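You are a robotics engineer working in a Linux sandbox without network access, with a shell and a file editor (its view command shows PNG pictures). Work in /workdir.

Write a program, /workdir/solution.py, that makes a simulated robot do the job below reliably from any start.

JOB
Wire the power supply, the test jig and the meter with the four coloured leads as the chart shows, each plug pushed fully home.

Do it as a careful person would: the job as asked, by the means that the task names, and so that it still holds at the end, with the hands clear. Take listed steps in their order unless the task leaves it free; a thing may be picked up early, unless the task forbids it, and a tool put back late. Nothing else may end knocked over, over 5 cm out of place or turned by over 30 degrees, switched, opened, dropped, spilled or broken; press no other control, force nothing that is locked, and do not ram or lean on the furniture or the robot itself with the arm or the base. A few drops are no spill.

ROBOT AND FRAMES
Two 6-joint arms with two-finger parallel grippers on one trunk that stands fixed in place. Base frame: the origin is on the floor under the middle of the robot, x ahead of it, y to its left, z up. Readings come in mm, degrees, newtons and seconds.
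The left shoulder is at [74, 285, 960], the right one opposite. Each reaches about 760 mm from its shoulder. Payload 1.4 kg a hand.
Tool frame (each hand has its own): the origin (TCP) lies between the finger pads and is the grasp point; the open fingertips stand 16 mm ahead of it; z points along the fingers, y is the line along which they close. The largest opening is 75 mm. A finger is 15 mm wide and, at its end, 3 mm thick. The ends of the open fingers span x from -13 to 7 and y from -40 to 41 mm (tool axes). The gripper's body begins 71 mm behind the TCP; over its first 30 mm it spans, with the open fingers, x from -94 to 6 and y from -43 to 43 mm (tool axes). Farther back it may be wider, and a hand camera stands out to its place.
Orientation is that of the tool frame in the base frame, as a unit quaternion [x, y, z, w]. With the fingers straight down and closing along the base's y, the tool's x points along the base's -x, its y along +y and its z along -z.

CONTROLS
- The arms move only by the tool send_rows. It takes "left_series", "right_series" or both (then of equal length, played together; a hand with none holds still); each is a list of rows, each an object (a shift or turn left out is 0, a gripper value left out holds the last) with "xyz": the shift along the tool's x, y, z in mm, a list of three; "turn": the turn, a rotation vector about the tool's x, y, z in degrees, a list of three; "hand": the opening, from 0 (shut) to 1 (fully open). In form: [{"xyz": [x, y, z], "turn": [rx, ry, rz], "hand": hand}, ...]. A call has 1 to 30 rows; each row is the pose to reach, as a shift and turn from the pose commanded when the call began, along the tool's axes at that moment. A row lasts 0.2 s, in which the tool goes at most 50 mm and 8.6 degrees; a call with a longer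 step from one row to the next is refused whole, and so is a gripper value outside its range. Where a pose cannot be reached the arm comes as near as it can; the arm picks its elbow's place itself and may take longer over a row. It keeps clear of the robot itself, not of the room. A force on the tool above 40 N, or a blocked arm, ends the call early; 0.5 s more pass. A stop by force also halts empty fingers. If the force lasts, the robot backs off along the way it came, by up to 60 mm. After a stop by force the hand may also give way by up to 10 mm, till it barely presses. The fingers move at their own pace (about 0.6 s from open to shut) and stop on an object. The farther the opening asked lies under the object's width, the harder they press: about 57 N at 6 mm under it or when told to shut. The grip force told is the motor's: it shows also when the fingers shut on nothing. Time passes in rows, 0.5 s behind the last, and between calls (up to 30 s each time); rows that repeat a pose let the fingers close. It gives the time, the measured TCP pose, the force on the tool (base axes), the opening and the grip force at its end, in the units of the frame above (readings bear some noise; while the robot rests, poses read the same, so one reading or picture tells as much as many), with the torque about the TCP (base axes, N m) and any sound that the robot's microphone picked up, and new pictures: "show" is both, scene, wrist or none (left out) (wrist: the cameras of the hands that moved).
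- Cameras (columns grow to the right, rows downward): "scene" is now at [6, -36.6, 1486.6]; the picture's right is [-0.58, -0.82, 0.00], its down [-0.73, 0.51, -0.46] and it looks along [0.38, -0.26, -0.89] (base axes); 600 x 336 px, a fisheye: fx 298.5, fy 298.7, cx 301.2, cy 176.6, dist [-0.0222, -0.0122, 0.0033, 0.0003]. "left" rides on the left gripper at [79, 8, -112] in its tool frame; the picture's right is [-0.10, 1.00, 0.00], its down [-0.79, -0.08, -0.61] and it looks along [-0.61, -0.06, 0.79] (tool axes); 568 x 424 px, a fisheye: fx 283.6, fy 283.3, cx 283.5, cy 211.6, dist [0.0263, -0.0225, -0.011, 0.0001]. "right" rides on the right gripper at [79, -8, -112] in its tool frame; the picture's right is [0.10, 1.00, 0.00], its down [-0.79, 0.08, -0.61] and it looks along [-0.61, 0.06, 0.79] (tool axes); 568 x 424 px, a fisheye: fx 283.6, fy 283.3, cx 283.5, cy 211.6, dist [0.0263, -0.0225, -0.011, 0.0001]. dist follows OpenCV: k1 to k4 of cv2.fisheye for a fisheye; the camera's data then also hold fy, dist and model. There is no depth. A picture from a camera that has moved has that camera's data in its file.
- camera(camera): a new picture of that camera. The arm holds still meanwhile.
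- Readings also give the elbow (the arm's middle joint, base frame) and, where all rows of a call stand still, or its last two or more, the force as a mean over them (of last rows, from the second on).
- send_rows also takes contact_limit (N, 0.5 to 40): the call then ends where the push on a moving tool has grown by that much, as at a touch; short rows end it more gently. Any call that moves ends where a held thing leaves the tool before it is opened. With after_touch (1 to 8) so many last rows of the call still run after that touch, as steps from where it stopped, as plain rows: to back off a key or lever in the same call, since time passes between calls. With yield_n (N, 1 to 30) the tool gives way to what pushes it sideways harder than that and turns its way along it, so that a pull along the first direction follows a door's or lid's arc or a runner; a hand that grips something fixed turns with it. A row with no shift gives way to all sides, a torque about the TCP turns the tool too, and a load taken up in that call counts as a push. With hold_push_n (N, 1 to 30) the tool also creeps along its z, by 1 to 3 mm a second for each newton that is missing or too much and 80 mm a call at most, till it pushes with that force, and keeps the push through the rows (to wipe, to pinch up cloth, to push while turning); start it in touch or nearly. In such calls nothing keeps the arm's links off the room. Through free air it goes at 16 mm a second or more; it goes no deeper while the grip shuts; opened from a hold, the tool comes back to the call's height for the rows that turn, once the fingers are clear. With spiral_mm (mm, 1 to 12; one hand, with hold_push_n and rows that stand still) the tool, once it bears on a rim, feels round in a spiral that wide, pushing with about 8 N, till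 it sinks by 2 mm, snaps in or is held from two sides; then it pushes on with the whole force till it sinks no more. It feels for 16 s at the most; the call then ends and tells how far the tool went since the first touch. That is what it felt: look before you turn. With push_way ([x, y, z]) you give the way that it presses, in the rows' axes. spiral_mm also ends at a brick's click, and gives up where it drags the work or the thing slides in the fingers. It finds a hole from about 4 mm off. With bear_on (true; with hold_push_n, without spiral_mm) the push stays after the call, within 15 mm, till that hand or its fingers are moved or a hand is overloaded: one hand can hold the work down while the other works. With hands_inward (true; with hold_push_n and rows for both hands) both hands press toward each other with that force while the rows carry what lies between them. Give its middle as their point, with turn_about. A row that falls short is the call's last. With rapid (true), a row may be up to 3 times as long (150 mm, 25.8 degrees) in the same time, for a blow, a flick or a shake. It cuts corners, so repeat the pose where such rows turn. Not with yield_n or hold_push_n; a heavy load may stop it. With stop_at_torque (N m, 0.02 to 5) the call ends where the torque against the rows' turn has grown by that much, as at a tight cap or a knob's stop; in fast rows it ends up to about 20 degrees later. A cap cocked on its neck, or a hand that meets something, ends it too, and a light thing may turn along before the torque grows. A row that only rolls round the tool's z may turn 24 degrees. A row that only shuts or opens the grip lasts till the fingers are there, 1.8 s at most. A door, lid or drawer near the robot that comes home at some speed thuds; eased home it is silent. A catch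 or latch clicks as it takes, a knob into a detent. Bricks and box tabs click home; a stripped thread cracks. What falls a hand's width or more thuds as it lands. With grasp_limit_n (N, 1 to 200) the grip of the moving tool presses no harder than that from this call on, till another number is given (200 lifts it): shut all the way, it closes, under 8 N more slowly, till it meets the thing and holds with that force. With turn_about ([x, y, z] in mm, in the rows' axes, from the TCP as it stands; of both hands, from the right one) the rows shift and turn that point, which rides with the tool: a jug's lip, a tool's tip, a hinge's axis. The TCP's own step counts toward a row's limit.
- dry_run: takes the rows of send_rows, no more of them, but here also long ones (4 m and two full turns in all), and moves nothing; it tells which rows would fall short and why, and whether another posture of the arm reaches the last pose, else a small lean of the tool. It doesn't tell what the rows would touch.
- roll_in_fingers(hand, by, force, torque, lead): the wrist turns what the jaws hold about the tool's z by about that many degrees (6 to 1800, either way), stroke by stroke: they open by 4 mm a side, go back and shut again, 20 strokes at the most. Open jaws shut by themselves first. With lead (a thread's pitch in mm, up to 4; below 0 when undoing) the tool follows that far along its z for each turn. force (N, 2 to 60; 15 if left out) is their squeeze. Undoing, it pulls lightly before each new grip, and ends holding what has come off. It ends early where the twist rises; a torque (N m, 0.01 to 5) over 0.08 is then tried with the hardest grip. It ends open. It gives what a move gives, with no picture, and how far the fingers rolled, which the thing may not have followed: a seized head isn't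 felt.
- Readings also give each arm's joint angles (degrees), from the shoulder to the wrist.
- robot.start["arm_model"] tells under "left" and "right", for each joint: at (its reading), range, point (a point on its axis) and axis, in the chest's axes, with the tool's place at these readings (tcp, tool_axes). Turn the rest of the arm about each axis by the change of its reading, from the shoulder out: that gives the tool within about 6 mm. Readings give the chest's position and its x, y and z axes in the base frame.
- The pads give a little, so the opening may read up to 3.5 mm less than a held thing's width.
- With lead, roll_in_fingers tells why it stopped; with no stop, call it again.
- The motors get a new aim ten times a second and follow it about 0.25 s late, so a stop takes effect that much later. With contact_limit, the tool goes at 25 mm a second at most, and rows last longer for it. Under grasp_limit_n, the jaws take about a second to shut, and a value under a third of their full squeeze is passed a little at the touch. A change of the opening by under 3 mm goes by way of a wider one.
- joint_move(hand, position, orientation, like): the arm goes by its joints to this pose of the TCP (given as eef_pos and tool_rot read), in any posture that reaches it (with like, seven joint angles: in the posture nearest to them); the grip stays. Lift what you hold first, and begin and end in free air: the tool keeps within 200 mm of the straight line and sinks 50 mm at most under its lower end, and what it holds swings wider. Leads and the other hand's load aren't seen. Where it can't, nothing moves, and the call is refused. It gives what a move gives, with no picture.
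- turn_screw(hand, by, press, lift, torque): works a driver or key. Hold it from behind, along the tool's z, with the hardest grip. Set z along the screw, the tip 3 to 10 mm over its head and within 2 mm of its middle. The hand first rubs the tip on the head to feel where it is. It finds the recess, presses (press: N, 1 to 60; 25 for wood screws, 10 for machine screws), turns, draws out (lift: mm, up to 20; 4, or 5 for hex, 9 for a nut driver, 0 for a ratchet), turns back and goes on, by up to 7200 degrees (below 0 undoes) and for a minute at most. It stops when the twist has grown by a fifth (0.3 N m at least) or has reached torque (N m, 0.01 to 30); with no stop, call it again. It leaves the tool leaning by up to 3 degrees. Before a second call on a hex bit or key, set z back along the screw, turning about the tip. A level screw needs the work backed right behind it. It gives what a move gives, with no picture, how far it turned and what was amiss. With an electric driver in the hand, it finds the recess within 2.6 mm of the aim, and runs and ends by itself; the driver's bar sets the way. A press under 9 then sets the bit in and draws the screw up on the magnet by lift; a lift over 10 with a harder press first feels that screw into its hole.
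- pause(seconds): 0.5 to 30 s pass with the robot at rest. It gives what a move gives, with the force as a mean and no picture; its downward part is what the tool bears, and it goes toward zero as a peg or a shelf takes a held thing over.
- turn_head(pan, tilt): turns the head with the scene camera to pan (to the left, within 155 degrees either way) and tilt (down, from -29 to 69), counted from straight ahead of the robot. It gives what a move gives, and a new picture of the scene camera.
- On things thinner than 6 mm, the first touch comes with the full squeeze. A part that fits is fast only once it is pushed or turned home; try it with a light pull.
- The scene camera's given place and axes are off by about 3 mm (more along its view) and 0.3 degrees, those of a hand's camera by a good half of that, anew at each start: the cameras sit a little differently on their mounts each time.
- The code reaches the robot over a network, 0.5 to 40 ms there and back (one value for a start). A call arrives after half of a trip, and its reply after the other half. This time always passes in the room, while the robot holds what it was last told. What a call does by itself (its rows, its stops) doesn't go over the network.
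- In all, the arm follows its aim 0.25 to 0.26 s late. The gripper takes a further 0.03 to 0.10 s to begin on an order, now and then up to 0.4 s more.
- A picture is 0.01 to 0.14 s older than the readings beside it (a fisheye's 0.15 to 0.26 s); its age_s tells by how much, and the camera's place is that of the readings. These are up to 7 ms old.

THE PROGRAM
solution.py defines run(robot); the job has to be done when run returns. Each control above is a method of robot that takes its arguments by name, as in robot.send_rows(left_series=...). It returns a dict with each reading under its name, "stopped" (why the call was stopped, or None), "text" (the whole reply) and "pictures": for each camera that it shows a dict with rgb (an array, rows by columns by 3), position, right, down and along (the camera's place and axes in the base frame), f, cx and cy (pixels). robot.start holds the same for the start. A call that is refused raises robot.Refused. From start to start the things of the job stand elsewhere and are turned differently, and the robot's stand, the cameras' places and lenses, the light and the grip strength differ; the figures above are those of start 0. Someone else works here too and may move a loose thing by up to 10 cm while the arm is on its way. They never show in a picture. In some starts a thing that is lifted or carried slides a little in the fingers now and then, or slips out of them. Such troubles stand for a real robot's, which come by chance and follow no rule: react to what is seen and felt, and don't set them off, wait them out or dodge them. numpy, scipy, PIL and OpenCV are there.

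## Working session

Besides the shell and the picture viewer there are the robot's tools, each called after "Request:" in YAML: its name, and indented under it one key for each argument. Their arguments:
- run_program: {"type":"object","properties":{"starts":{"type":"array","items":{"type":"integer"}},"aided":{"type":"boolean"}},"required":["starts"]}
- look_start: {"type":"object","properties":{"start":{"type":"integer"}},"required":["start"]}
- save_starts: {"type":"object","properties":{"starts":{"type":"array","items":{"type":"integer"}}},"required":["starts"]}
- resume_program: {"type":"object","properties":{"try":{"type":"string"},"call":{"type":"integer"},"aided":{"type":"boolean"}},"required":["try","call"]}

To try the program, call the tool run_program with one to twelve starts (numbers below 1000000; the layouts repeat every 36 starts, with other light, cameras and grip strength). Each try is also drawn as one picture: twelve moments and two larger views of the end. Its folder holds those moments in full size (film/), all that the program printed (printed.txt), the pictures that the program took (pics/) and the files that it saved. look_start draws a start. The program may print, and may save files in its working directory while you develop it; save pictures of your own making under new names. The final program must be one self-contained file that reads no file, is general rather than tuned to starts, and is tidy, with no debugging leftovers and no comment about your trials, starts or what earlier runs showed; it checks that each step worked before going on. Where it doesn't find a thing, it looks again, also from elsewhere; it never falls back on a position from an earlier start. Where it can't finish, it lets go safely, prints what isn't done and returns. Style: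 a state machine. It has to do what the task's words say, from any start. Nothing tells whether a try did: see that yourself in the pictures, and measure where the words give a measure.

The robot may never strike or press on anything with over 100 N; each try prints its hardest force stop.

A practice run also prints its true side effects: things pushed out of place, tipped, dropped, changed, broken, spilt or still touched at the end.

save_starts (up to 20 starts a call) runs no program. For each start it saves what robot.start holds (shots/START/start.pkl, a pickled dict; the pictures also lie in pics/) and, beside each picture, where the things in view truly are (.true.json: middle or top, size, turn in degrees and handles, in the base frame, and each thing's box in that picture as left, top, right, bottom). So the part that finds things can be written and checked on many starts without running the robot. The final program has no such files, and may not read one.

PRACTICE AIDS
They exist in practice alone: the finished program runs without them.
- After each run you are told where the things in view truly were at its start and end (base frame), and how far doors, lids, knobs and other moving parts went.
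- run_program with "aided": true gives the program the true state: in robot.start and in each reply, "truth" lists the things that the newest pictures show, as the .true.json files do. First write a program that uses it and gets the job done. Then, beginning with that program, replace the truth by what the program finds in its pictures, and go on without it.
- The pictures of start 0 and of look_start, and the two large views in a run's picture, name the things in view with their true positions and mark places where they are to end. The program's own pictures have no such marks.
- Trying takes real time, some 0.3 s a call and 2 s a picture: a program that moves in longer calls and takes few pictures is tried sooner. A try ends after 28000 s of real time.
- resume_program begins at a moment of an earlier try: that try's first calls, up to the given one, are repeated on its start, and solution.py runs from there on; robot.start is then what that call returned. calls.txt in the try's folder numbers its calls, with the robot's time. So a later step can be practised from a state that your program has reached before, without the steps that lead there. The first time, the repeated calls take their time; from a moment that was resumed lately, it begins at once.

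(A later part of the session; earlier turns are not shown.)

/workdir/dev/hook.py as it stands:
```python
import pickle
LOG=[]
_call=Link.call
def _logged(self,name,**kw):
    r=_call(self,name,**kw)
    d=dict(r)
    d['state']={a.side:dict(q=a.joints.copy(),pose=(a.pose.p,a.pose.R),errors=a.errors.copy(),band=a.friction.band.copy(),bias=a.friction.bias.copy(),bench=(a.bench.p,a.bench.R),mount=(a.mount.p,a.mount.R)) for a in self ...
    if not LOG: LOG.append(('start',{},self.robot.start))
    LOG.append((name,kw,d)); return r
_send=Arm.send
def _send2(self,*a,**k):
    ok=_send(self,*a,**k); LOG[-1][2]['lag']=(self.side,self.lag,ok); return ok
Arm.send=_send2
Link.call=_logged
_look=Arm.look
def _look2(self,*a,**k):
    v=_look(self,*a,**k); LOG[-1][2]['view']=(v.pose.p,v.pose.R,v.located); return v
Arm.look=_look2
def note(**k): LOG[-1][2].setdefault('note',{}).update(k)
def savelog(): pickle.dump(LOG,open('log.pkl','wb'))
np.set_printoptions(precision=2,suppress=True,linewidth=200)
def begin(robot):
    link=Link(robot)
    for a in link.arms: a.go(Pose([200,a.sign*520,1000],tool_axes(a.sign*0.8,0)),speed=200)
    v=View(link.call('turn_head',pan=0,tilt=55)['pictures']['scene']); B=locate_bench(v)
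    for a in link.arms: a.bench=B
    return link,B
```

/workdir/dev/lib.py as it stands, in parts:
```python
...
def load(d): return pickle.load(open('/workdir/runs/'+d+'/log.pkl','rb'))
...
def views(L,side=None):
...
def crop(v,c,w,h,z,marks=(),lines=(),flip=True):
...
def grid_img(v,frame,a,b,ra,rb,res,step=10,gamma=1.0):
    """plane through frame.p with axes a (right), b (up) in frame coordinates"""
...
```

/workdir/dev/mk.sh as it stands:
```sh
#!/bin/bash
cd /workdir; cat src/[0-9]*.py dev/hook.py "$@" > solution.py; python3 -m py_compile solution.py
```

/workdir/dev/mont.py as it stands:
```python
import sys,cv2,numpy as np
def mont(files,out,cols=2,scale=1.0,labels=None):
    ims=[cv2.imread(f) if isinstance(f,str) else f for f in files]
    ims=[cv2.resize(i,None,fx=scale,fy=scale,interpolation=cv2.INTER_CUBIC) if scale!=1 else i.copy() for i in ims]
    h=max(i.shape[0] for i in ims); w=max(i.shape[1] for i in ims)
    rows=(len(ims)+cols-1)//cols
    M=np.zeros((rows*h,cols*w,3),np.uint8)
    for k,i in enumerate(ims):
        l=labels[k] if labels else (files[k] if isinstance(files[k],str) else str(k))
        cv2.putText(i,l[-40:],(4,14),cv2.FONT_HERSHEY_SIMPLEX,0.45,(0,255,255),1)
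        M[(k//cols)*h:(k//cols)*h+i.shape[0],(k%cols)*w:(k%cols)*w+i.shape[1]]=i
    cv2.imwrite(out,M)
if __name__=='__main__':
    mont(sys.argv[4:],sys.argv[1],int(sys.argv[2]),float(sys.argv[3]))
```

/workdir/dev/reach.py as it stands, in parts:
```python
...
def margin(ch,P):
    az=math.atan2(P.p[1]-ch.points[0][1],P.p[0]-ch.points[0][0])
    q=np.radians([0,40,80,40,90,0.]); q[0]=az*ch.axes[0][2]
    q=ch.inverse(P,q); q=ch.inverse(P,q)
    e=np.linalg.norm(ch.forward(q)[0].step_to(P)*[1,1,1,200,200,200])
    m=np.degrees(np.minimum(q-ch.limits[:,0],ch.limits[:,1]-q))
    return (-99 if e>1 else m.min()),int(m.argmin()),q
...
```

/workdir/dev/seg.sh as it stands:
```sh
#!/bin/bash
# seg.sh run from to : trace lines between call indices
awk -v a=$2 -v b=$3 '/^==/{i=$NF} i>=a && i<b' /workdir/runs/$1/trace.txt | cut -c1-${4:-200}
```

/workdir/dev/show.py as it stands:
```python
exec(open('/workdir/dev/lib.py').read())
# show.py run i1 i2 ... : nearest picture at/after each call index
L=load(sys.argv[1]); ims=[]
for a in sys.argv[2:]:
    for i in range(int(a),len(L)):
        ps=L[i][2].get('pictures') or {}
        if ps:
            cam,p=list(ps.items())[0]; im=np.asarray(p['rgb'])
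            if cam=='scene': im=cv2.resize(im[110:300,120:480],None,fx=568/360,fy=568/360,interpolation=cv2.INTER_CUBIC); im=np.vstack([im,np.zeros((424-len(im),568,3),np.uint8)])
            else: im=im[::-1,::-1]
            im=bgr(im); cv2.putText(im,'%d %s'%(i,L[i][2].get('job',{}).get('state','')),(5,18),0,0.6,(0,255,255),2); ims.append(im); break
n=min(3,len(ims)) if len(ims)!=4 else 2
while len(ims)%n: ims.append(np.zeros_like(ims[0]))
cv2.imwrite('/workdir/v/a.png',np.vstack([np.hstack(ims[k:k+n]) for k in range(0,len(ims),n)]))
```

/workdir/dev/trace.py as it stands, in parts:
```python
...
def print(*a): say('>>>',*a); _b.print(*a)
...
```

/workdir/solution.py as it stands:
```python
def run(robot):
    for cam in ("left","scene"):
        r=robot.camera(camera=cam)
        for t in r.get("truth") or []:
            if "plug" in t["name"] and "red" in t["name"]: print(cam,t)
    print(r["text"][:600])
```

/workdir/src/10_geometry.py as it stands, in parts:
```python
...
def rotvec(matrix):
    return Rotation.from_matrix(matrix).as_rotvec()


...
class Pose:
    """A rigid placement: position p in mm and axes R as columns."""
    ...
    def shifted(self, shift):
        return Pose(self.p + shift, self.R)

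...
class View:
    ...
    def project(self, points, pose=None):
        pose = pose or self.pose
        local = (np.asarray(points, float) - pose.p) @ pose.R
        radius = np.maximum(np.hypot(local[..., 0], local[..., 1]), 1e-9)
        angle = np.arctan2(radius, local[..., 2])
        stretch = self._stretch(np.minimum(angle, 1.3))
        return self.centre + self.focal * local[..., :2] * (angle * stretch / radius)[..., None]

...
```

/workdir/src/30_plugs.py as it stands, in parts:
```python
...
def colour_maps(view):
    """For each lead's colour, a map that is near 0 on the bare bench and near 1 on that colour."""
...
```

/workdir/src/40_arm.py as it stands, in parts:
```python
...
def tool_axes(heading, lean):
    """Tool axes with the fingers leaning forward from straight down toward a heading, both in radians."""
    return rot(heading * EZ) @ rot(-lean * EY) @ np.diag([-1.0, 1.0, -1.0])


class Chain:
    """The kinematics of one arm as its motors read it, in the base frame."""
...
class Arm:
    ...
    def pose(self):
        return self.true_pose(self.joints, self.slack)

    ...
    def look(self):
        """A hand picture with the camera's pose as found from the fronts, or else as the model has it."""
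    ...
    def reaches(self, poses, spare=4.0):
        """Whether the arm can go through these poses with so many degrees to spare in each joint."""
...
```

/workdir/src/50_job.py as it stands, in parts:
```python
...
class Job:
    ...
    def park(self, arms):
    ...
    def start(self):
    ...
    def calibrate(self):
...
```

View /workdir/runs/022_start3/film.png

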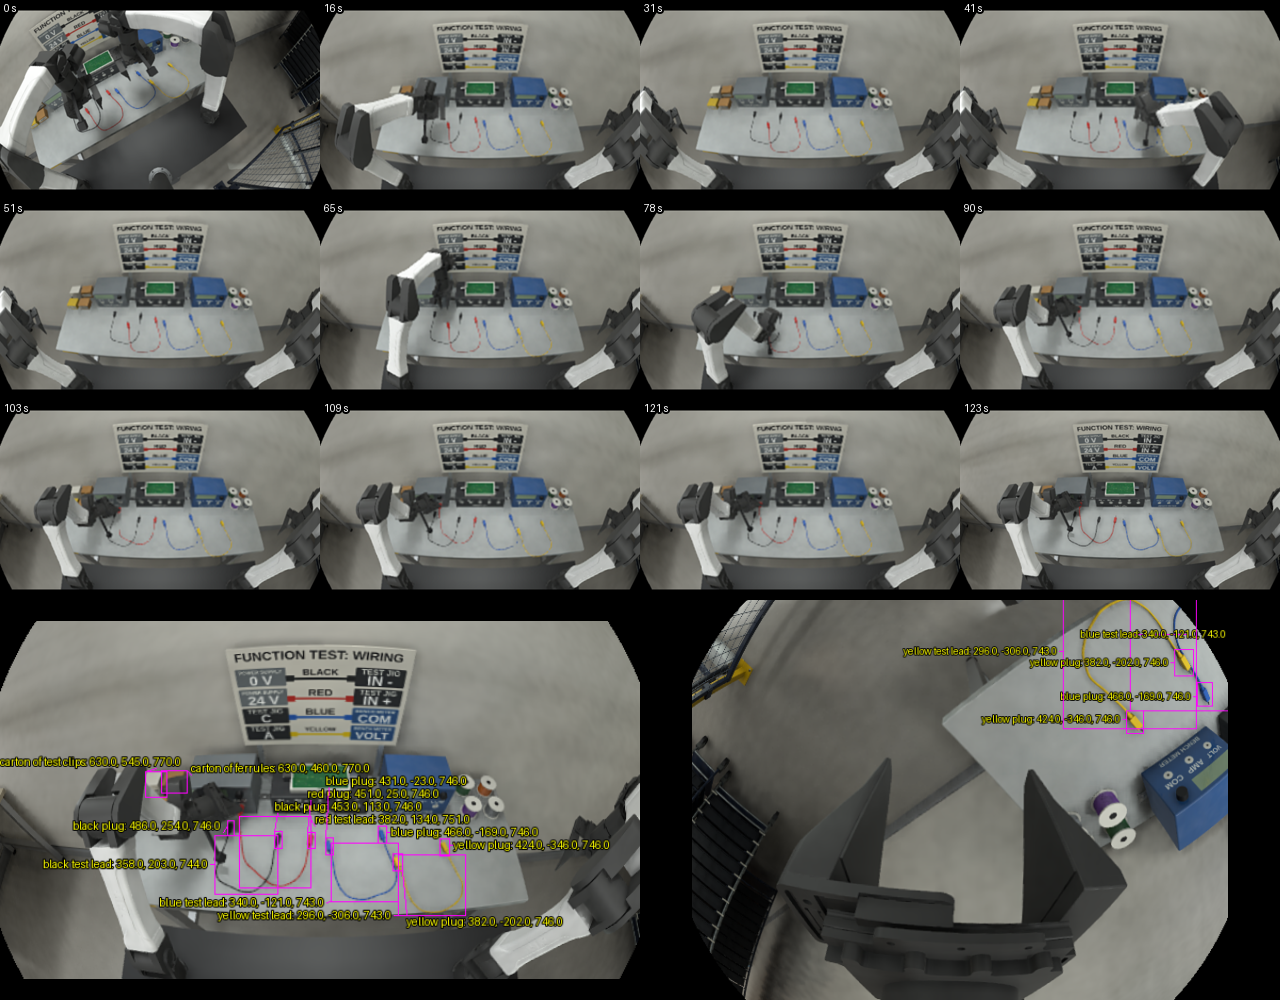

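```bash
cd /workdir && python3 -c "
import cv2,numpy as np
a=cv2.imread('runs/022_start3/pics/081_left.png')[::-1,::-1]; b=cv2.imread('runs/022_start3/pics/082_scene.png')
a=cv2.resize(a[0:330,120:480],None,fx=2.6,fy=2.6,interpolation=cv2.INTER_CUBIC)
b=cv2.resize(b[110:240,130:270],None,fx=6.6,fy=6.6,interpolation=cv2.INTER_CUBIC)
g=lambda i:(255*(i/255)**0.6).astype(np.uint8)
cv2.imwrite('v/a.png',np.hstack([g(a),g(b)]))"
```

```text
(no output)
```

View /workdir/v/a.png

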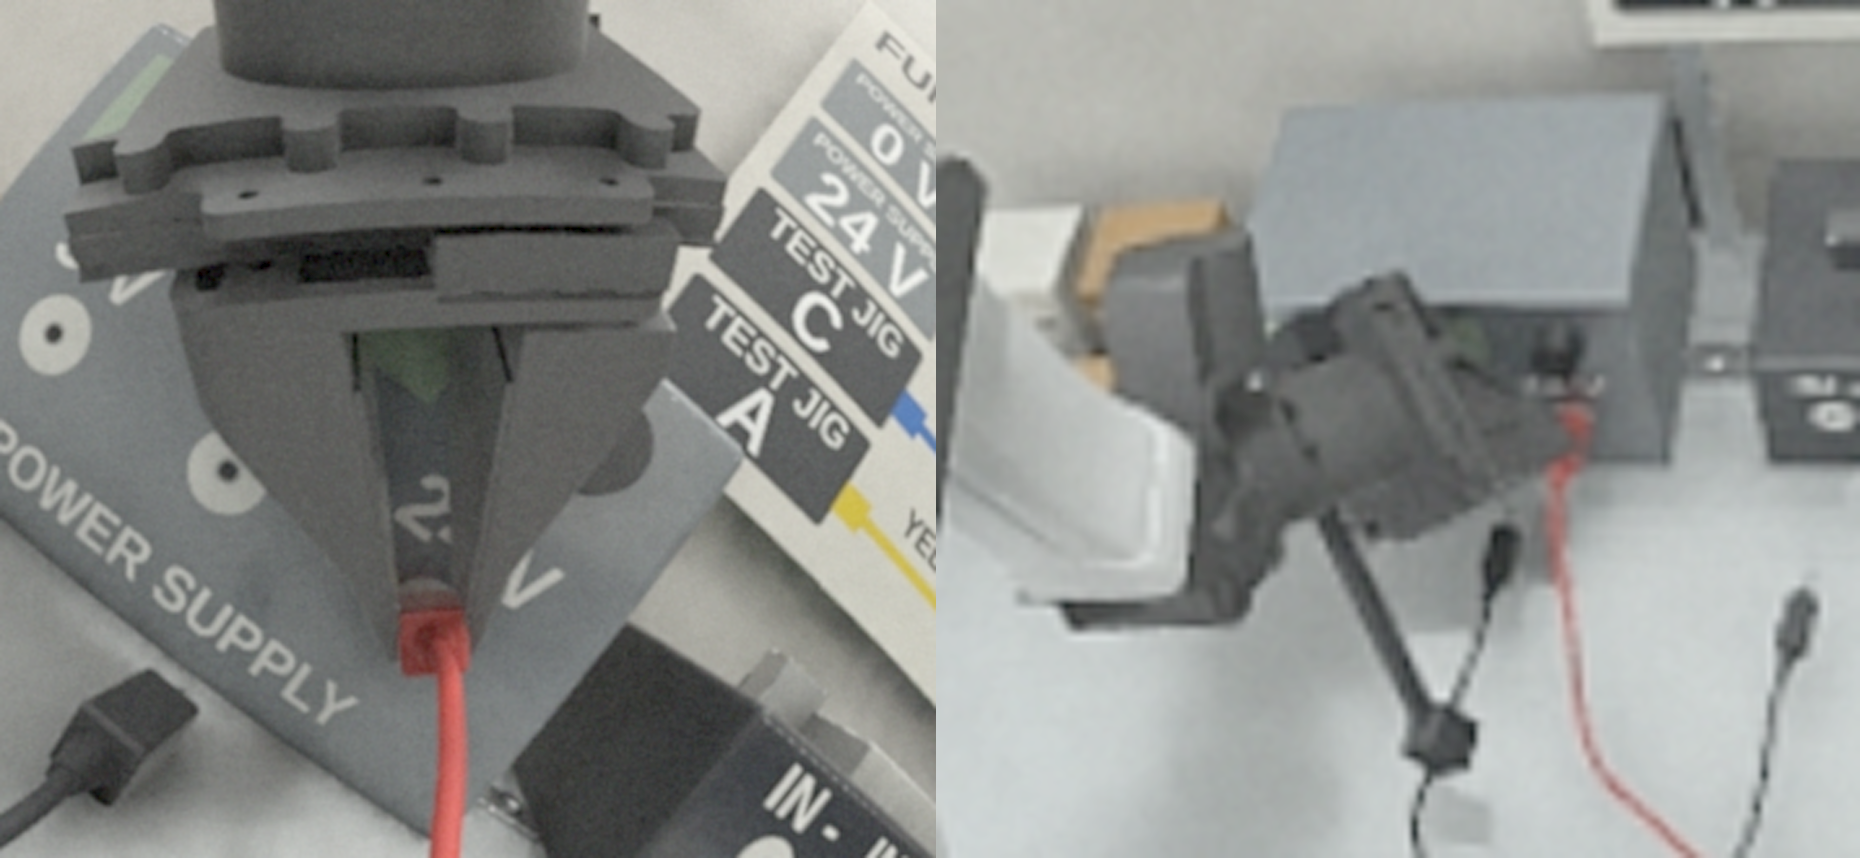

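```bash
cd /workdir && python3 - <<'E'
exec(open('/workdir/dev/lib.py').read())
def show(run,side,rng):
    L=load(run); prev=None
    for i in rng:
        n,k,r=L[i]; F=np.array(r[side+'_ft_force']); T=np.array(r[side+'_ft_torque'])*1000
        P=Pose(*r['state'][side]['pose'])
        print(i,F,T,'pose',P.p,np.degrees(rotvec(P.R@tool_axes(0,math.radians(48)).T)),r.get('heard'))
show('021_start3','left',range(49,64))
L=load('021_start6'); idx=[i for i,(n,k,r) in enumerate(L) if r.get('job',{}).get('state')=='PRESS']; print(idx)
show('021_start6','left',range(idx[0]-2,idx[-1]+1))
E
```

```text
49 [-6.8  0.6  3.4] [  80. -110.   10.] pose [-46.84 229.24  54.45] [-42.14   1.18  -0.48] NoneTraceback (most recent call last):
  File "<stdin>", line 8, in <module>
  File "<stdin>", line 5, in show
KeyError: 'left_ft_force'
```

```bash
cd /workdir && python3 - <<'E'
exec(open('/workdir/dev/lib.py').read())
def show(run,side,rng):
    L=load(run); prev=None
    for i in rng:
        n,k,r=L[i]
        if side+'_ft_force' not in r: continue
        F=np.array(r[side+'_ft_force']); T=np.array(r[side+'_ft_torque'])*1000
        P=Pose(*r['state'][side]['pose'])
        print(i,F,T,'pose',P.p,np.degrees(rotvec(P.R@tool_axes(0,math.radians(48)).T)),r.get('heard'))
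show('021_start3','left',range(49,64))
L=load('021_start6'); idx=[i for i,(n,k,r) in enumerate(L) if r.get('job',{}).get('state')=='PRESS']; print(idx)
show('021_start6','left',range(idx[0]-2,idx[-1]+1))
E
```

```text
49 [-6.8  0.6  3.4] [  80. -110.   10.] pose [-46.84 229.24  54.45] [-42.14   1.18  -0.48] None
51 [-8.3  1.   5.5] [  10. -170.  -30.] pose [-36.73 228.99  53.83] [-42.04   0.93  -0.49] None
52 [-9.9  0.6  4.2] [  40. -130. -110.] pose [-34.9  229.74  54.29] [-41.9    0.99  -0.21] None
53 [-10.6   1.    2.7] [  30.   30. -160.] pose [-30.82 230.82  54.84] [-41.67   0.65  -0.02] None
54 [-16.5   0.9   4.3] [  40. -120.  -90.] pose [-28.92 231.15  55.27] [-41.69   0.94   0.12] None
55 [-20.2   1.6   5.7] [  90. -100. -100.] pose [-27.64 231.29  55.5 ] [-41.63   1.01   0.09] None
56 [-20.6  -0.1   2.8] [ -30. -390.  120.] pose [-24.75 231.5   55.96] [-41.61   0.85   0.04] None
57 [-26.4  -0.3   5.5] [ 240. -800.  540.] pose [-24.36 231.88  55.63] [-41.52   0.72   0.13] None
58 [-30.4  -0.3   5.7] [  230. -1270.  1000.] pose [-23.87 232.43  55.84] [-41.46   0.62   0.11] None
59 [-33.   -0.7   5.6] [  220. -1520.  1230.] pose [-23.61 232.71  56.08] [-41.39   0.55   0.18] None
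60 [-36.   -1.1   4.6] [  400. -1830.  1570.] pose [-23.56 232.73  56.1 ] [-41.38   0.54   0.18] None
61 [-40.2  -1.5   6.3] [  310. -1940.  1660.] pose [-22.76 232.84  56.84] [-41.37   0.41   0.14] None
62 [-10.8  -2.6   1.9] [  500. -2000.  2210.] pose [-25.7  231.06  54.75] [-41.87   1.25  -0.09] None
63 [10.8 -2.8 -5.7] [-20. 140.  80.] pose [-27.72 230.35  54.76] [-41.95   1.28  -0.38] None
[44, 45, 46, 47, 48, 49, 50]
43 [-8.9  4.1  2.4] [ -40. -160.  150.] pose [-38.92 100.61  56.18] [ 0.14  1.54 -0.01] None
44 [-9.   3.9  2.5] [-80.   0.  50.] pose [-37.86 100.93  56.99] [0.23 1.55 0.03] None
45 [-11.2   4.4   2.1] [ 60.  90. 140.] pose [-34.9  101.37  57.97] [0.02 0.97 0.28] None
46 [-13.6   4.1  -0.6] [-90. -30. 140.] pose [-30.51 102.19  58.12] [-0.12  0.78  0.52] None
47 [-17.4   4.6   0.3] [-80.  10. 120.] pose [-29.08 102.8   58.7 ] [0.04 0.8  0.46] None
48 [-18.7   5.6   0.9] [-30.  30. 170.] pose [-27.34 102.93  58.72] [0.03 0.69 0.46] None
49 [-18.9   5.1   0.2] [ 60. 190. 170.] pose [-22.89 103.26  59.05] [-0.24  0.55  0.48] snap
50 [-2.6  1.7 -0.3] [ -90. -150.   30.] pose [-24.78 103.26  57.67] [-0.19  1.18  0.21] None
```

```bash
cd /workdir && cat > dev/e21.py <<'E'
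src=open('/workdir/dev/reach.py').read().split("if __name__")[0]; exec(src)
st=pickle.load(open('shots/0/start.pkl','rb')); C={s:Chain(st,s) for s in('left','right')}
for side,ys in (('left',range(120,321,50)),('right',range(-430,-229,50)),('right',range(20,171,50))):
  for X in (540,490):
    for roll in (0,25,32,42):
        out=''
        for y in ys:
            M=Pose((X,y,785),rot(math.radians(roll)*EX))
            ms=[margin(C[side],M@GRIP.shifted(d)) for d in ((-70,0,50),(-35,0,0),(20,0,0))]
            m=min(ms,key=lambda m:m[0]); out+=' %4d:%d'%m[:2]+'(%s)'%' '.join('%d'%v for v in np.degrees(ms[2][2]))
        print(side,X,roll,out)
E
python3 dev/e21.py
python3 - <<'E'
import json,glob
for s in range(36):
    T={}
    for f in glob.glob(f'/workdir/shots/{s}/pics/*.true.json'):
        for t in json.load(open(f))['things']: T.setdefault(t['name'],t)
    print(s,[(n[:12],t.get('centre')) for n,t in T.items() if 'crimps' in n or 'jig' in n], end='; ')
E
```

```text
left 540 0    47:2(25 38 109 -12 108 17)   40:2(18 35 114 -16 103 12)   36:2(11 33 118 -20 98 8)   33:2(4 32 121 -21 93 3)   33:2(-3 32 121 -21 87 -2)
left 540 25    42:4(32 46 96 0 129 7)   45:4(27 41 106 -9 126 2)   45:2(21 38 113 -16 122 -3)   38:2(14 36 118 -21 117 -9)   33:2(6 35 121 -26 111 -14)
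left 540 32    37:4(34 49 93 2 135 4)   39:4(29 44 103 -7 132 -1)   43:4(23 41 111 -16 128 -7)   40:2(16 38 117 -23 123 -12)   34:2(9 37 120 -28 118 -18)
left 540 42    29:4(36 53 87 5 143 0)   31:4(31 48 99 -6 140 -6)   34:4(25 45 108 -17 136 -13)   38:4(19 42 115 -25 132 -19)   36:2(12 41 120 -32 126 -25)
left 490 0    37:2(28 31 121 -17 110 20)   30:2(21 28 127 -22 105 14)   25:2(13 26 131 -25 100 9)   22:2(5 25 134 -27 93 3)   22:2(-3 25 134 -27 87 -2)
left 490 25    40:4(36 39 108 -3 132 11)   42:4(30 35 118 -12 128 5)   35:2(23 32 125 -20 124 -1)   28:2(16 30 131 -27 118 -7)   22:2(7 28 134 -32 112 -13)
left 490 32    34:4(38 42 105 0 137 9)   37:4(32 38 115 -10 134 2)   39:2(26 34 123 -20 130 -4)   30:2(18 32 129 -28 125 -11)   24:2(10 31 133 -34 119 -17)
left 490 42    28:4(40 47 99 4 145 6)   29:4(35 42 111 -8 142 -1)   31:4(29 39 120 -20 138 -9)   34:2(22 36 127 -30 134 -16)   26:2(14 35 132 -39 128 -23)
right 540 0    40:2(-18 35 114 -16 76 -12)   36:2(-11 33 118 -19 81 -8)   33:2(-4 32 121 -21 86 -3)   33:2(3 32 121 -21 92 2)   35:2(10 33 119 -20 97 7)
right 540 25    45:4(-27 41 106 -9 53 -1)   45:2(-21 38 113 -16 57 3)   38:2(-14 36 118 -21 62 9)   34:2(-6 35 121 -26 68 14)   31:2(0 35 122 -28 74 19)
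right 540 32    39:4(-29 44 103 -7 47 1)   43:4(-23 41 111 -16 51 7)   40:2(-16 38 117 -23 56 12)   34:2(-9 37 120 -28 61 18)   31:2(-1 37 122 -31 67 23)
right 540 42    31:4(-31 48 99 -6 39 6)   34:4(-25 45 108 -17 43 13)   38:4(-19 42 115 -25 47 19)   36:2(-12 41 120 -32 53 25)   31:2(-5 40 122 -37 59 30)
right 490 0    30:2(-21 28 127 -22 74 -14)   25:2(-13 26 131 -25 79 -9)   22:2(-5 25 134 -27 86 -3)   22:2(3 25 134 -27 92 2)   24:2(12 26 132 -26 98 8)
right 490 25    42:4(-30 35 118 -12 51 -5)   35:2(-23 32 125 -20 55 1)   28:2(-16 30 130 -27 61 7)   23:2(-7 28 134 -32 67 13)   20:2(0 28 135 -35 74 19)
right 490 32    37:4(-32 38 115 -10 45 -2)   39:2(-26 34 123 -20 49 4)   30:2(-18 32 129 -28 54 11)   24:2(-10 31 133 -34 60 17)   19:2(-2 30 135 -38 67 23)
right 490 42    29:4(-35 42 111 -8 37 1)   31:4(-29 39 120 -20 41 9)   34:2(-22 36 127 -30 45 16)   26:2(-14 35 132 -39 51 23)   20:2(-5 35 135 -45 58 29)
right 540 0    54:4(40 52 81 6 118 29)   52:4(44 60 65 15 121 33)   38:2(47 72 40 30 123 36)  -99:2(51 83 19 42 125 39)
right 540 25    51:2(33 46 99 -18 100 40)   61:2(38 51 89 -12 104 43)   59:1(43 58 76 -4 107 46)   51:1(46 66 58 5 110 48)
right 540 32    46:2(32 46 103 -25 95 43)   55:2(37 51 93 -19 99 46)   61:1(41 56 82 -13 103 49)   53:1(45 64 66 -4 106 51)
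right 540 42    41:2(29 48 107 -36 88 49)   48:2(35 51 99 -31 93 52)   54:3(39 56 88 -25 97 54)   55:1(44 62 75 -17 101 57)
right 490 0    51:4(44 45 94 1 121 33)   49:4(48 52 79 11 123 37)   47:4(51 62 60 22 125 40)   18:2(55 82 20 45 127 43)
right 490 25    42:2(37 40 112 -23 103 42)   52:2(42 45 101 -17 107 45)   61:4(47 51 89 -10 110 48)   59:4(50 58 74 -1 113 51)
right 490 32    37:2(35 40 115 -31 98 46)   46:2(41 45 106 -25 102 49)   56:2(45 50 95 -19 106 51)   59:5(49 57 81 -11 109 54)
right 490 42    30:2(33 42 119 -43 92 51)   39:2(39 46 111 -37 96 54)   48:2(43 50 101 -31 101 56)   55:5(48 56 88 -24 104 59)
0 []; 1 []; 2 []; 3 []; 4 []; 5 []; 6 []; 7 []; 8 []; 9 []; 10 []; 11 []; 12 []; 13 []; 14 []; 15 []; 16 [('carton of cr', [545.0, 460.0, 760.0])]; 17 [('carton of cr', [545.0, 460.0, 760.0])]; 18 []; 19 []; 20 []; 21 []; 22 []; 23 []; 24 []; 25 []; 26 []; 27 []; 28 [('carton of cr', [495.0, 560.0, 760.0])]; 29 [('carton of cr', [495.0, 510.0, 760.0])]; 30 []; 31 []; 32 []; 33 []; 34 []; 35 []; 
```

```bash
cd /workdir && cat > dev/e22.py <<'E'
def run(robot):
    job=Job(robot)
    try:
        job.start(); job.calibrate()
        L,R=job.link.arms
        job.park([R])
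        P=Pose((-130,130,120),tool_axes(0,math.radians(48)))
        L.go(P,opening=12); L.look()
        for dy,z in ((-110,150),(-160,150)):
            Q=Pose((-150,dy,z),tool_axes(math.radians(80),math.radians(50)))
            print(R.reaches([Q])); R.go(Q,opening=75); R.look()
    finally: savelog()
E
dev/mk.sh dev/e22.py
```

```text
(no output)
```

Request:
run_program:
  starts: [3]
  aided: true

```text
start 3: the program ran to its end; ended at 63 s after 27 calls; force stops 0; side effects: none; picture: runs/023_start3/film.png
truly, at the start (base frame, mm): black test lead middle [368.0, 188.0, 744.0]; black plug middle [486.0, 254.0, 746.0], turned -95.0 degrees; black plug middle [473.0, 105.0, 746.0], turned -95.0 degrees; red test lead middle [324.0, 72.0, 743.0]; red plug middle [417.0, 169.0, 746.0], turned -78.0 degrees; red plug middle [449.0, 23.0, 746.0], turned -78.0 degrees; blue test lead middle [340.0, -121.0, 743.0]; blue plug middle [431.0, -23.0, 746.0], turned -77.0 degrees; blue plug middle [466.0, -169.0, 746.0], turned -77.0 degrees; yellow test lead middle [296.0, -306.0, 743.0]; yellow plug middle [382.0, -202.0, 746.0], turned -74.0 degrees; yellow plug middle [424.0, -346.0, 746.0], turned -74.0 degrees
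truly, at the end (base frame, mm): black test lead middle [368.0, 188.0, 744.0]; black plug middle [486.0, 254.0, 746.0], turned -95.0 degrees; black plug middle [473.0, 105.0, 746.0], turned -95.0 degrees; red test lead middle [324.0, 72.0, 743.0]; red plug middle [417.0, 169.0, 746.0], turned -78.0 degrees; red plug middle [449.0, 23.0, 746.0], turned -78.0 degrees; blue test lead middle [340.0, -121.0, 743.0]; blue plug middle [431.0, -23.0, 746.0], turned -77.0 degrees; blue plug middle [466.0, -169.0, 746.0], turned -77.0 degrees; yellow test lead middle [296.0, -306.0, 743.0]; yellow plug middle [382.0, -202.0, 746.0], turned -74.0 degrees; yellow plug middle [424.0, -346.0, 746.0], turned -74.0 degrees; spool of purple wire middle [545.0, -460.0, 763.0], turned -90.0 degrees; carton of crimps middle [545.0, 460.0, 760.0], turned -91.0 degrees; carton of ferrules middle [630.0, 460.0, 770.0], turned -87.0 degrees; spool of grey wire middle [545.0, -545.0, 763.0], turned -90.0 degrees
True
True
```

```bash
cd /workdir && python3 - <<'E'
exec(open('/workdir/dev/lib.py').read())
L=load('023_start3'); V=views(L,'right')[-2:]
ims=[]
for v in V:
    P=Pose(*v.state['left']['pose']); print(P.p,v.located,v.pose.p)
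    ims.append(grid_img(v,Pose(P.p),EX,EZ,(-200,80),(-40,240),0.33,step=20,gamma=0.6))
cv2.imwrite('v/a.png',np.hstack(ims))
E
```

```text
[-130.73  129.97  120.  ] True [-164.68 -247.78  162.94]
[-130.47  129.68  120.  ] True [-165.07 -296.45  162.1 ]
```

View /workdir/v/a.png

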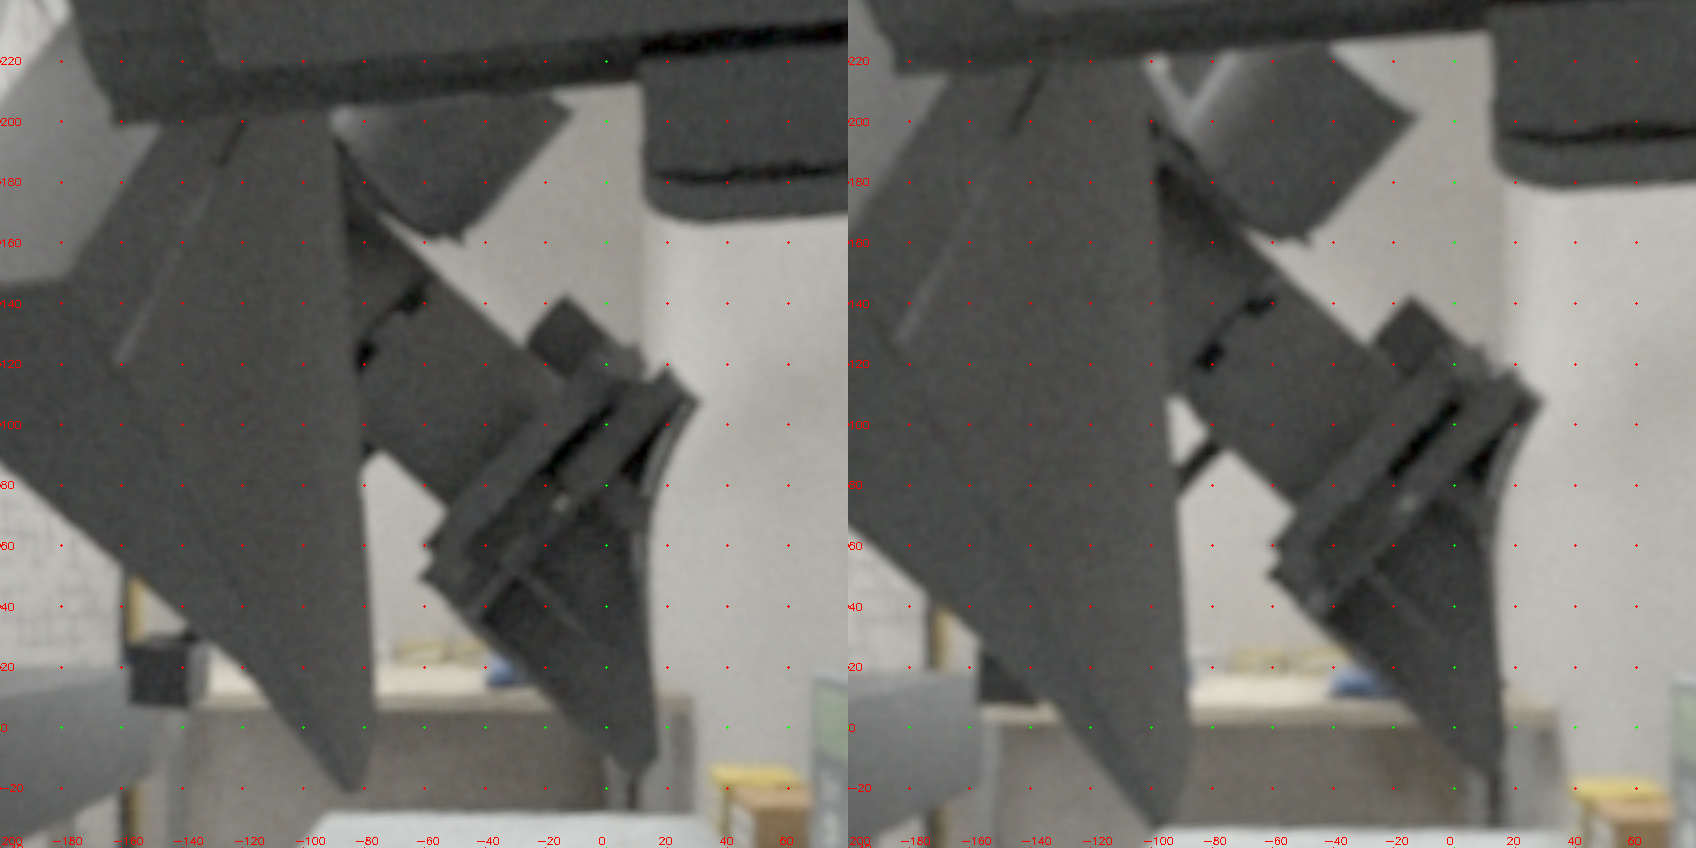

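```bash
cd /workdir && dev/seg.sh 021_start0 20 46; python3 dev/show.py 021_start0 20 23 36 43
```

```text
== CHOOSE None None None i 21
== AIM black IN - left i 21
>>> black plug for IN -: not reached
== SURVEY black IN - left i 21
   find black 0.61[-163 113 30] 0.57[-235 244 30] 0.29[-307 352 97] 0.27[-302 433 82] 0.25[-298 48 -83]
   find red 0.55[-140 -94 -8] 0.49[-120 55 -8] 0.23[-297 -62 -67] 0.16[-303 34 82] 0.16[-240 -88 -22]
   find blue 0.56[-39 -153 23] 0.54[-105 -18 23] 0.18[-205 -201 -53] 0.16[-247 -90 90] 0.14[-237 -80 -150]
   find yellow 0.48[-136 -405 -30] 0.45[-73 -267 -22]
   loose {'black': ['[-163 113 30]', '[-235 244 30]'], 'red': ['[-140 -94 -8]', '[-120 55 -8]'], 'blue': ['[-39 -153 23]', '[-105 -18 23]'], 'yellow': ['[-136 -405 -30]', '[-73 -267 -22]']}
== CHOOSE black IN - left i 22
== AIM black 0 V left i 22
     look 24 True [2.8 0.6 4.1 0.7 -0.4 -0.2] 
   find black 0.74[-165 111 30] 0.39[-38 -150 23] 0.35[-241 244 30] 0.34[-140 -92 -8] 0.34[-129 -29 -150]
   fit_plug black [-237.8 244.1 6.5] hd 29 d [2.4 -1.3 0.3] [4.4 1.7 -0.8] share 0.79 loc True
   clutter 0 roll None
== SHIFT black 0 V left i 27
   lower True 1 [-1.6 0.4 1.7]
   shifted to [-160 244 20]
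== AIM black 0 V left i 39
     look 41 True [3.6 -1.5 -0.9 -0.3 -0.2 -0.1] 
   find black 0.68[-164 112 30] 0.38[-38 -154 15] 0.36[-140 -92 -8] 0.35[-105 -17 23] 0.32[-193 232 -165]
>>> black plug for 0 V: not where it was seen
   clutter 12 roll None
== SURVEY black 0 V left i 42
   find black 0.63[-158 244 23] 0.60[-164 112 30] 0.27[-307 352 97] 0.26[-300 433 75] 0.23[-295 197 -60]
   find red 0.55[-140 -93 -8] 0.48[-119 55 -8] 0.21[-297 -64 -67] 0.18[-268 -79 -38] 0.18[-303 34 82]
   find blue 0.55[-39 -153 23] 0.54[-105 -18 23] 0.18[-209 -200 -60] 0.14[-237 -78 -150] 0.13[-162 -214 -150]
   find yellow 0.48[-138 -403 -22] 0.45[-73 -267 -22]
   loose {'black': ['[-158 244 23]', '[-164 112 30]'], 'red': ['[-140 -93 -8]', '[-119 55 -8]'], 'blue': ['[-39 -153 23]', '[-105 -18 23]'], 'yellow': ['[-138 -403 -22]', '[-73 -267 -22]']}
== CHOOSE black 0 V left i 44
== AIM red 24 V left i 44
>>> red plug for 24 V: not reached
== SURVEY red 24 V left i 44
   find black 0.66[-159 242 23] 0.62[-164 111 30] 0.29[-307 352 97] 0.29[-303 -378 -60] 0.25[-296 200 -60]
   find red 0.56[-140 -93 -8] 0.49[-120 55 -8] 0.23[-297 -64 -67] 0.21[-314 -20 112] 0.18[-209 -81 165]
   find blue 0.56[-39 -153 23] 0.54[-105 -18 23] 0.17[-204 -202 -53] 0.16[-247 -90 90] 0.14[-232 -75 -150]
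   find yellow 0.48[-138 -405 -30] 0.45[-73 -267 -22]
   loose {'black': ['[-159 242 23]', '[-164 111 30]'], 'red': ['[-140 -93 -8]', '[-120 55 -8]'], 'blue': ['[-39 -153 23]', '[-105 -18 23]'], 'yellow': ['[-138 -405 -30]', '[-73 -267 -22]']}
== CHOOSE red 24 V left i 45
== AIM red IN + right i 45
     look 47 True [2.3 0.0 -2.5 -0.5 0.0 -0.2] 
   find red 0.74[-120 57 -8] 0.69[-139 -93 -8] 0.25[-198 -79 7] 0.19[-207 78 7] 0.19[-240 64 0]
   fit_plug red [-139.1 -93.3 6.5] hd -8 d [0.2 0.0 0.4] [-3.0 2.9 -0.2] share 0.98 loc True
   clutter 0 roll 0
```

View /workdir/v/a.png

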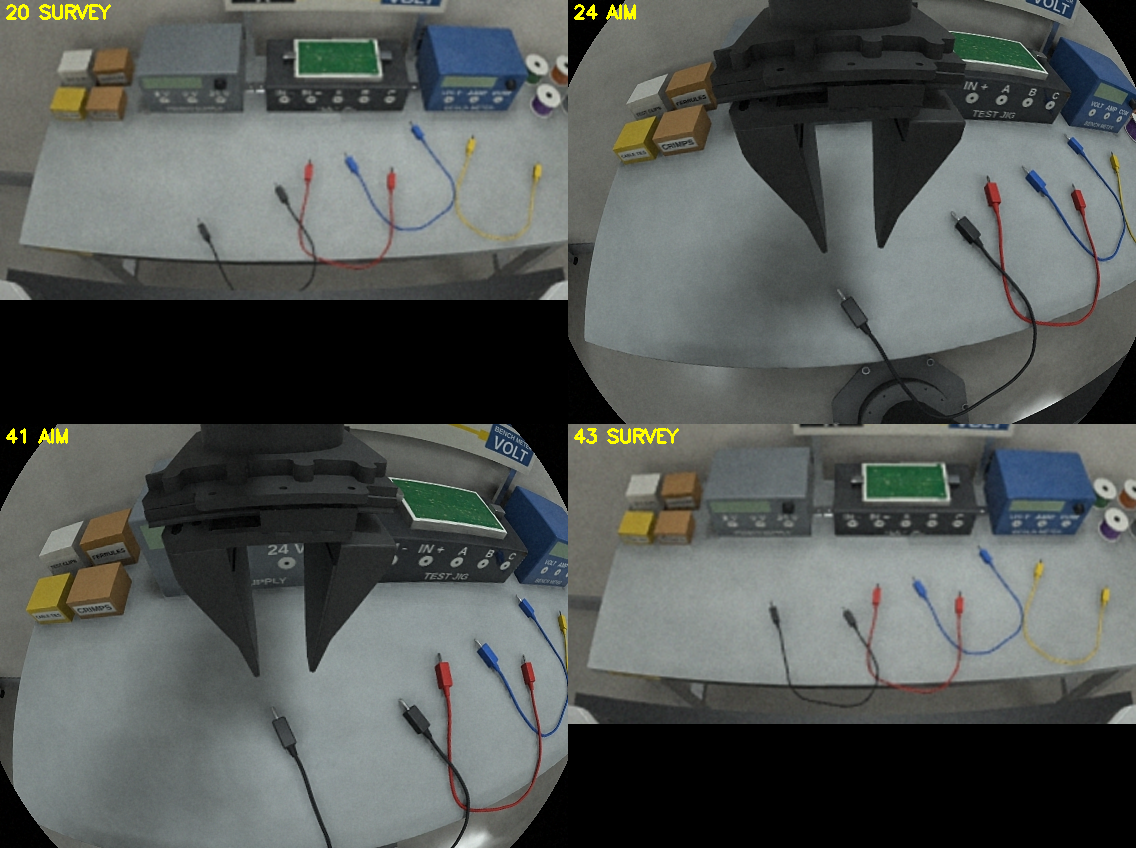

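```bash
cd /workdir && python3 - <<'E'
exec(open('/workdir/dev/lib.py').read())
L=load('021_start0'); V={v.i:v for v in views(L)}
ims=[]
for i,c in ((24,(-250,237)),(41,(-172,240)),(41,(-175,105)),(41,(-130,57))):
    v=V[i]; px=v.project([c[0],c[1],6])
    a=crop(v,px,70,70,6)
    import copy; u=copy.copy(v); u.rgb=np.repeat(colour_maps(v)['black'][...,None],3,2)*255
    ims.append(np.vstack([a,crop(u,px,70,70,6)])); print(v.rgb[int(px[1]),int(px[0])],colour_maps(v)['black'][int(px[1]),int(px[0])],v.rgb[int(px[1]),int(px[0])+20],colour_maps(v)['black'][int(px[1]),int(px[0])+20])
cv2.imwrite('v/a.png',np.hstack(ims))
E
cat dev/t_find.py
```

```text
[63. 67. 68.] 0.5095087 [ 99. 104. 106.] 0.1832202
[72. 76. 76.] 0.43879288 [125. 134. 134.] 0.027604548
[57. 62. 61.] 0.59344524 [132. 143. 143.] -0.02221772
[162.  59.  57.] -0.17179076 [139. 145. 148.] -0.053116914
exec(open('/workdir/dev/lib.py').read())
exec(open('/workdir/dev/reach.py').read().split("def margin")[0].split("import json")[1].join(["import json",""]))
ims=[]
for s in range(1,7):
    L=load(f'005_start{s}'); 
    for pic in pics(L,'scene')[1:]:
        v=View(pic); B=locate_bench(v)
        if B is None: continue
        v.pose=B.inv()@v.told
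        T=[t for t in things(s) if t['name'].endswith('plug')]
        t0=time.time(); out=[]
        for c in ('black','red','blue','yellow'):
            for sc,P in find_plugs(v,c):
                w=B(P(-15.5*EX)); tt=[t for t in T if t['name'].startswith(c)]
                t=min(tt,key=lambda t:np.hypot(*(np.array(t['centre'])-w)[:2])) if tt else None
                d=np.array(t['centre'])-w if t else np.full(3,99)
                if np.hypot(*d[:2])<20: out.append('%s %.2f (%d,%d,%d°)'%(c[:3],sc,d[0],d[1],(math.degrees(heading_of(P))-t['yaw']-90+180)%360-180))
                else: out.append('%s %.2f FALSE(%d,%d)'%(c[:3],sc,*P.p[:2]))
        print(s,'%.1fs'%(time.time()-t0),'; '.join(out)); break
```

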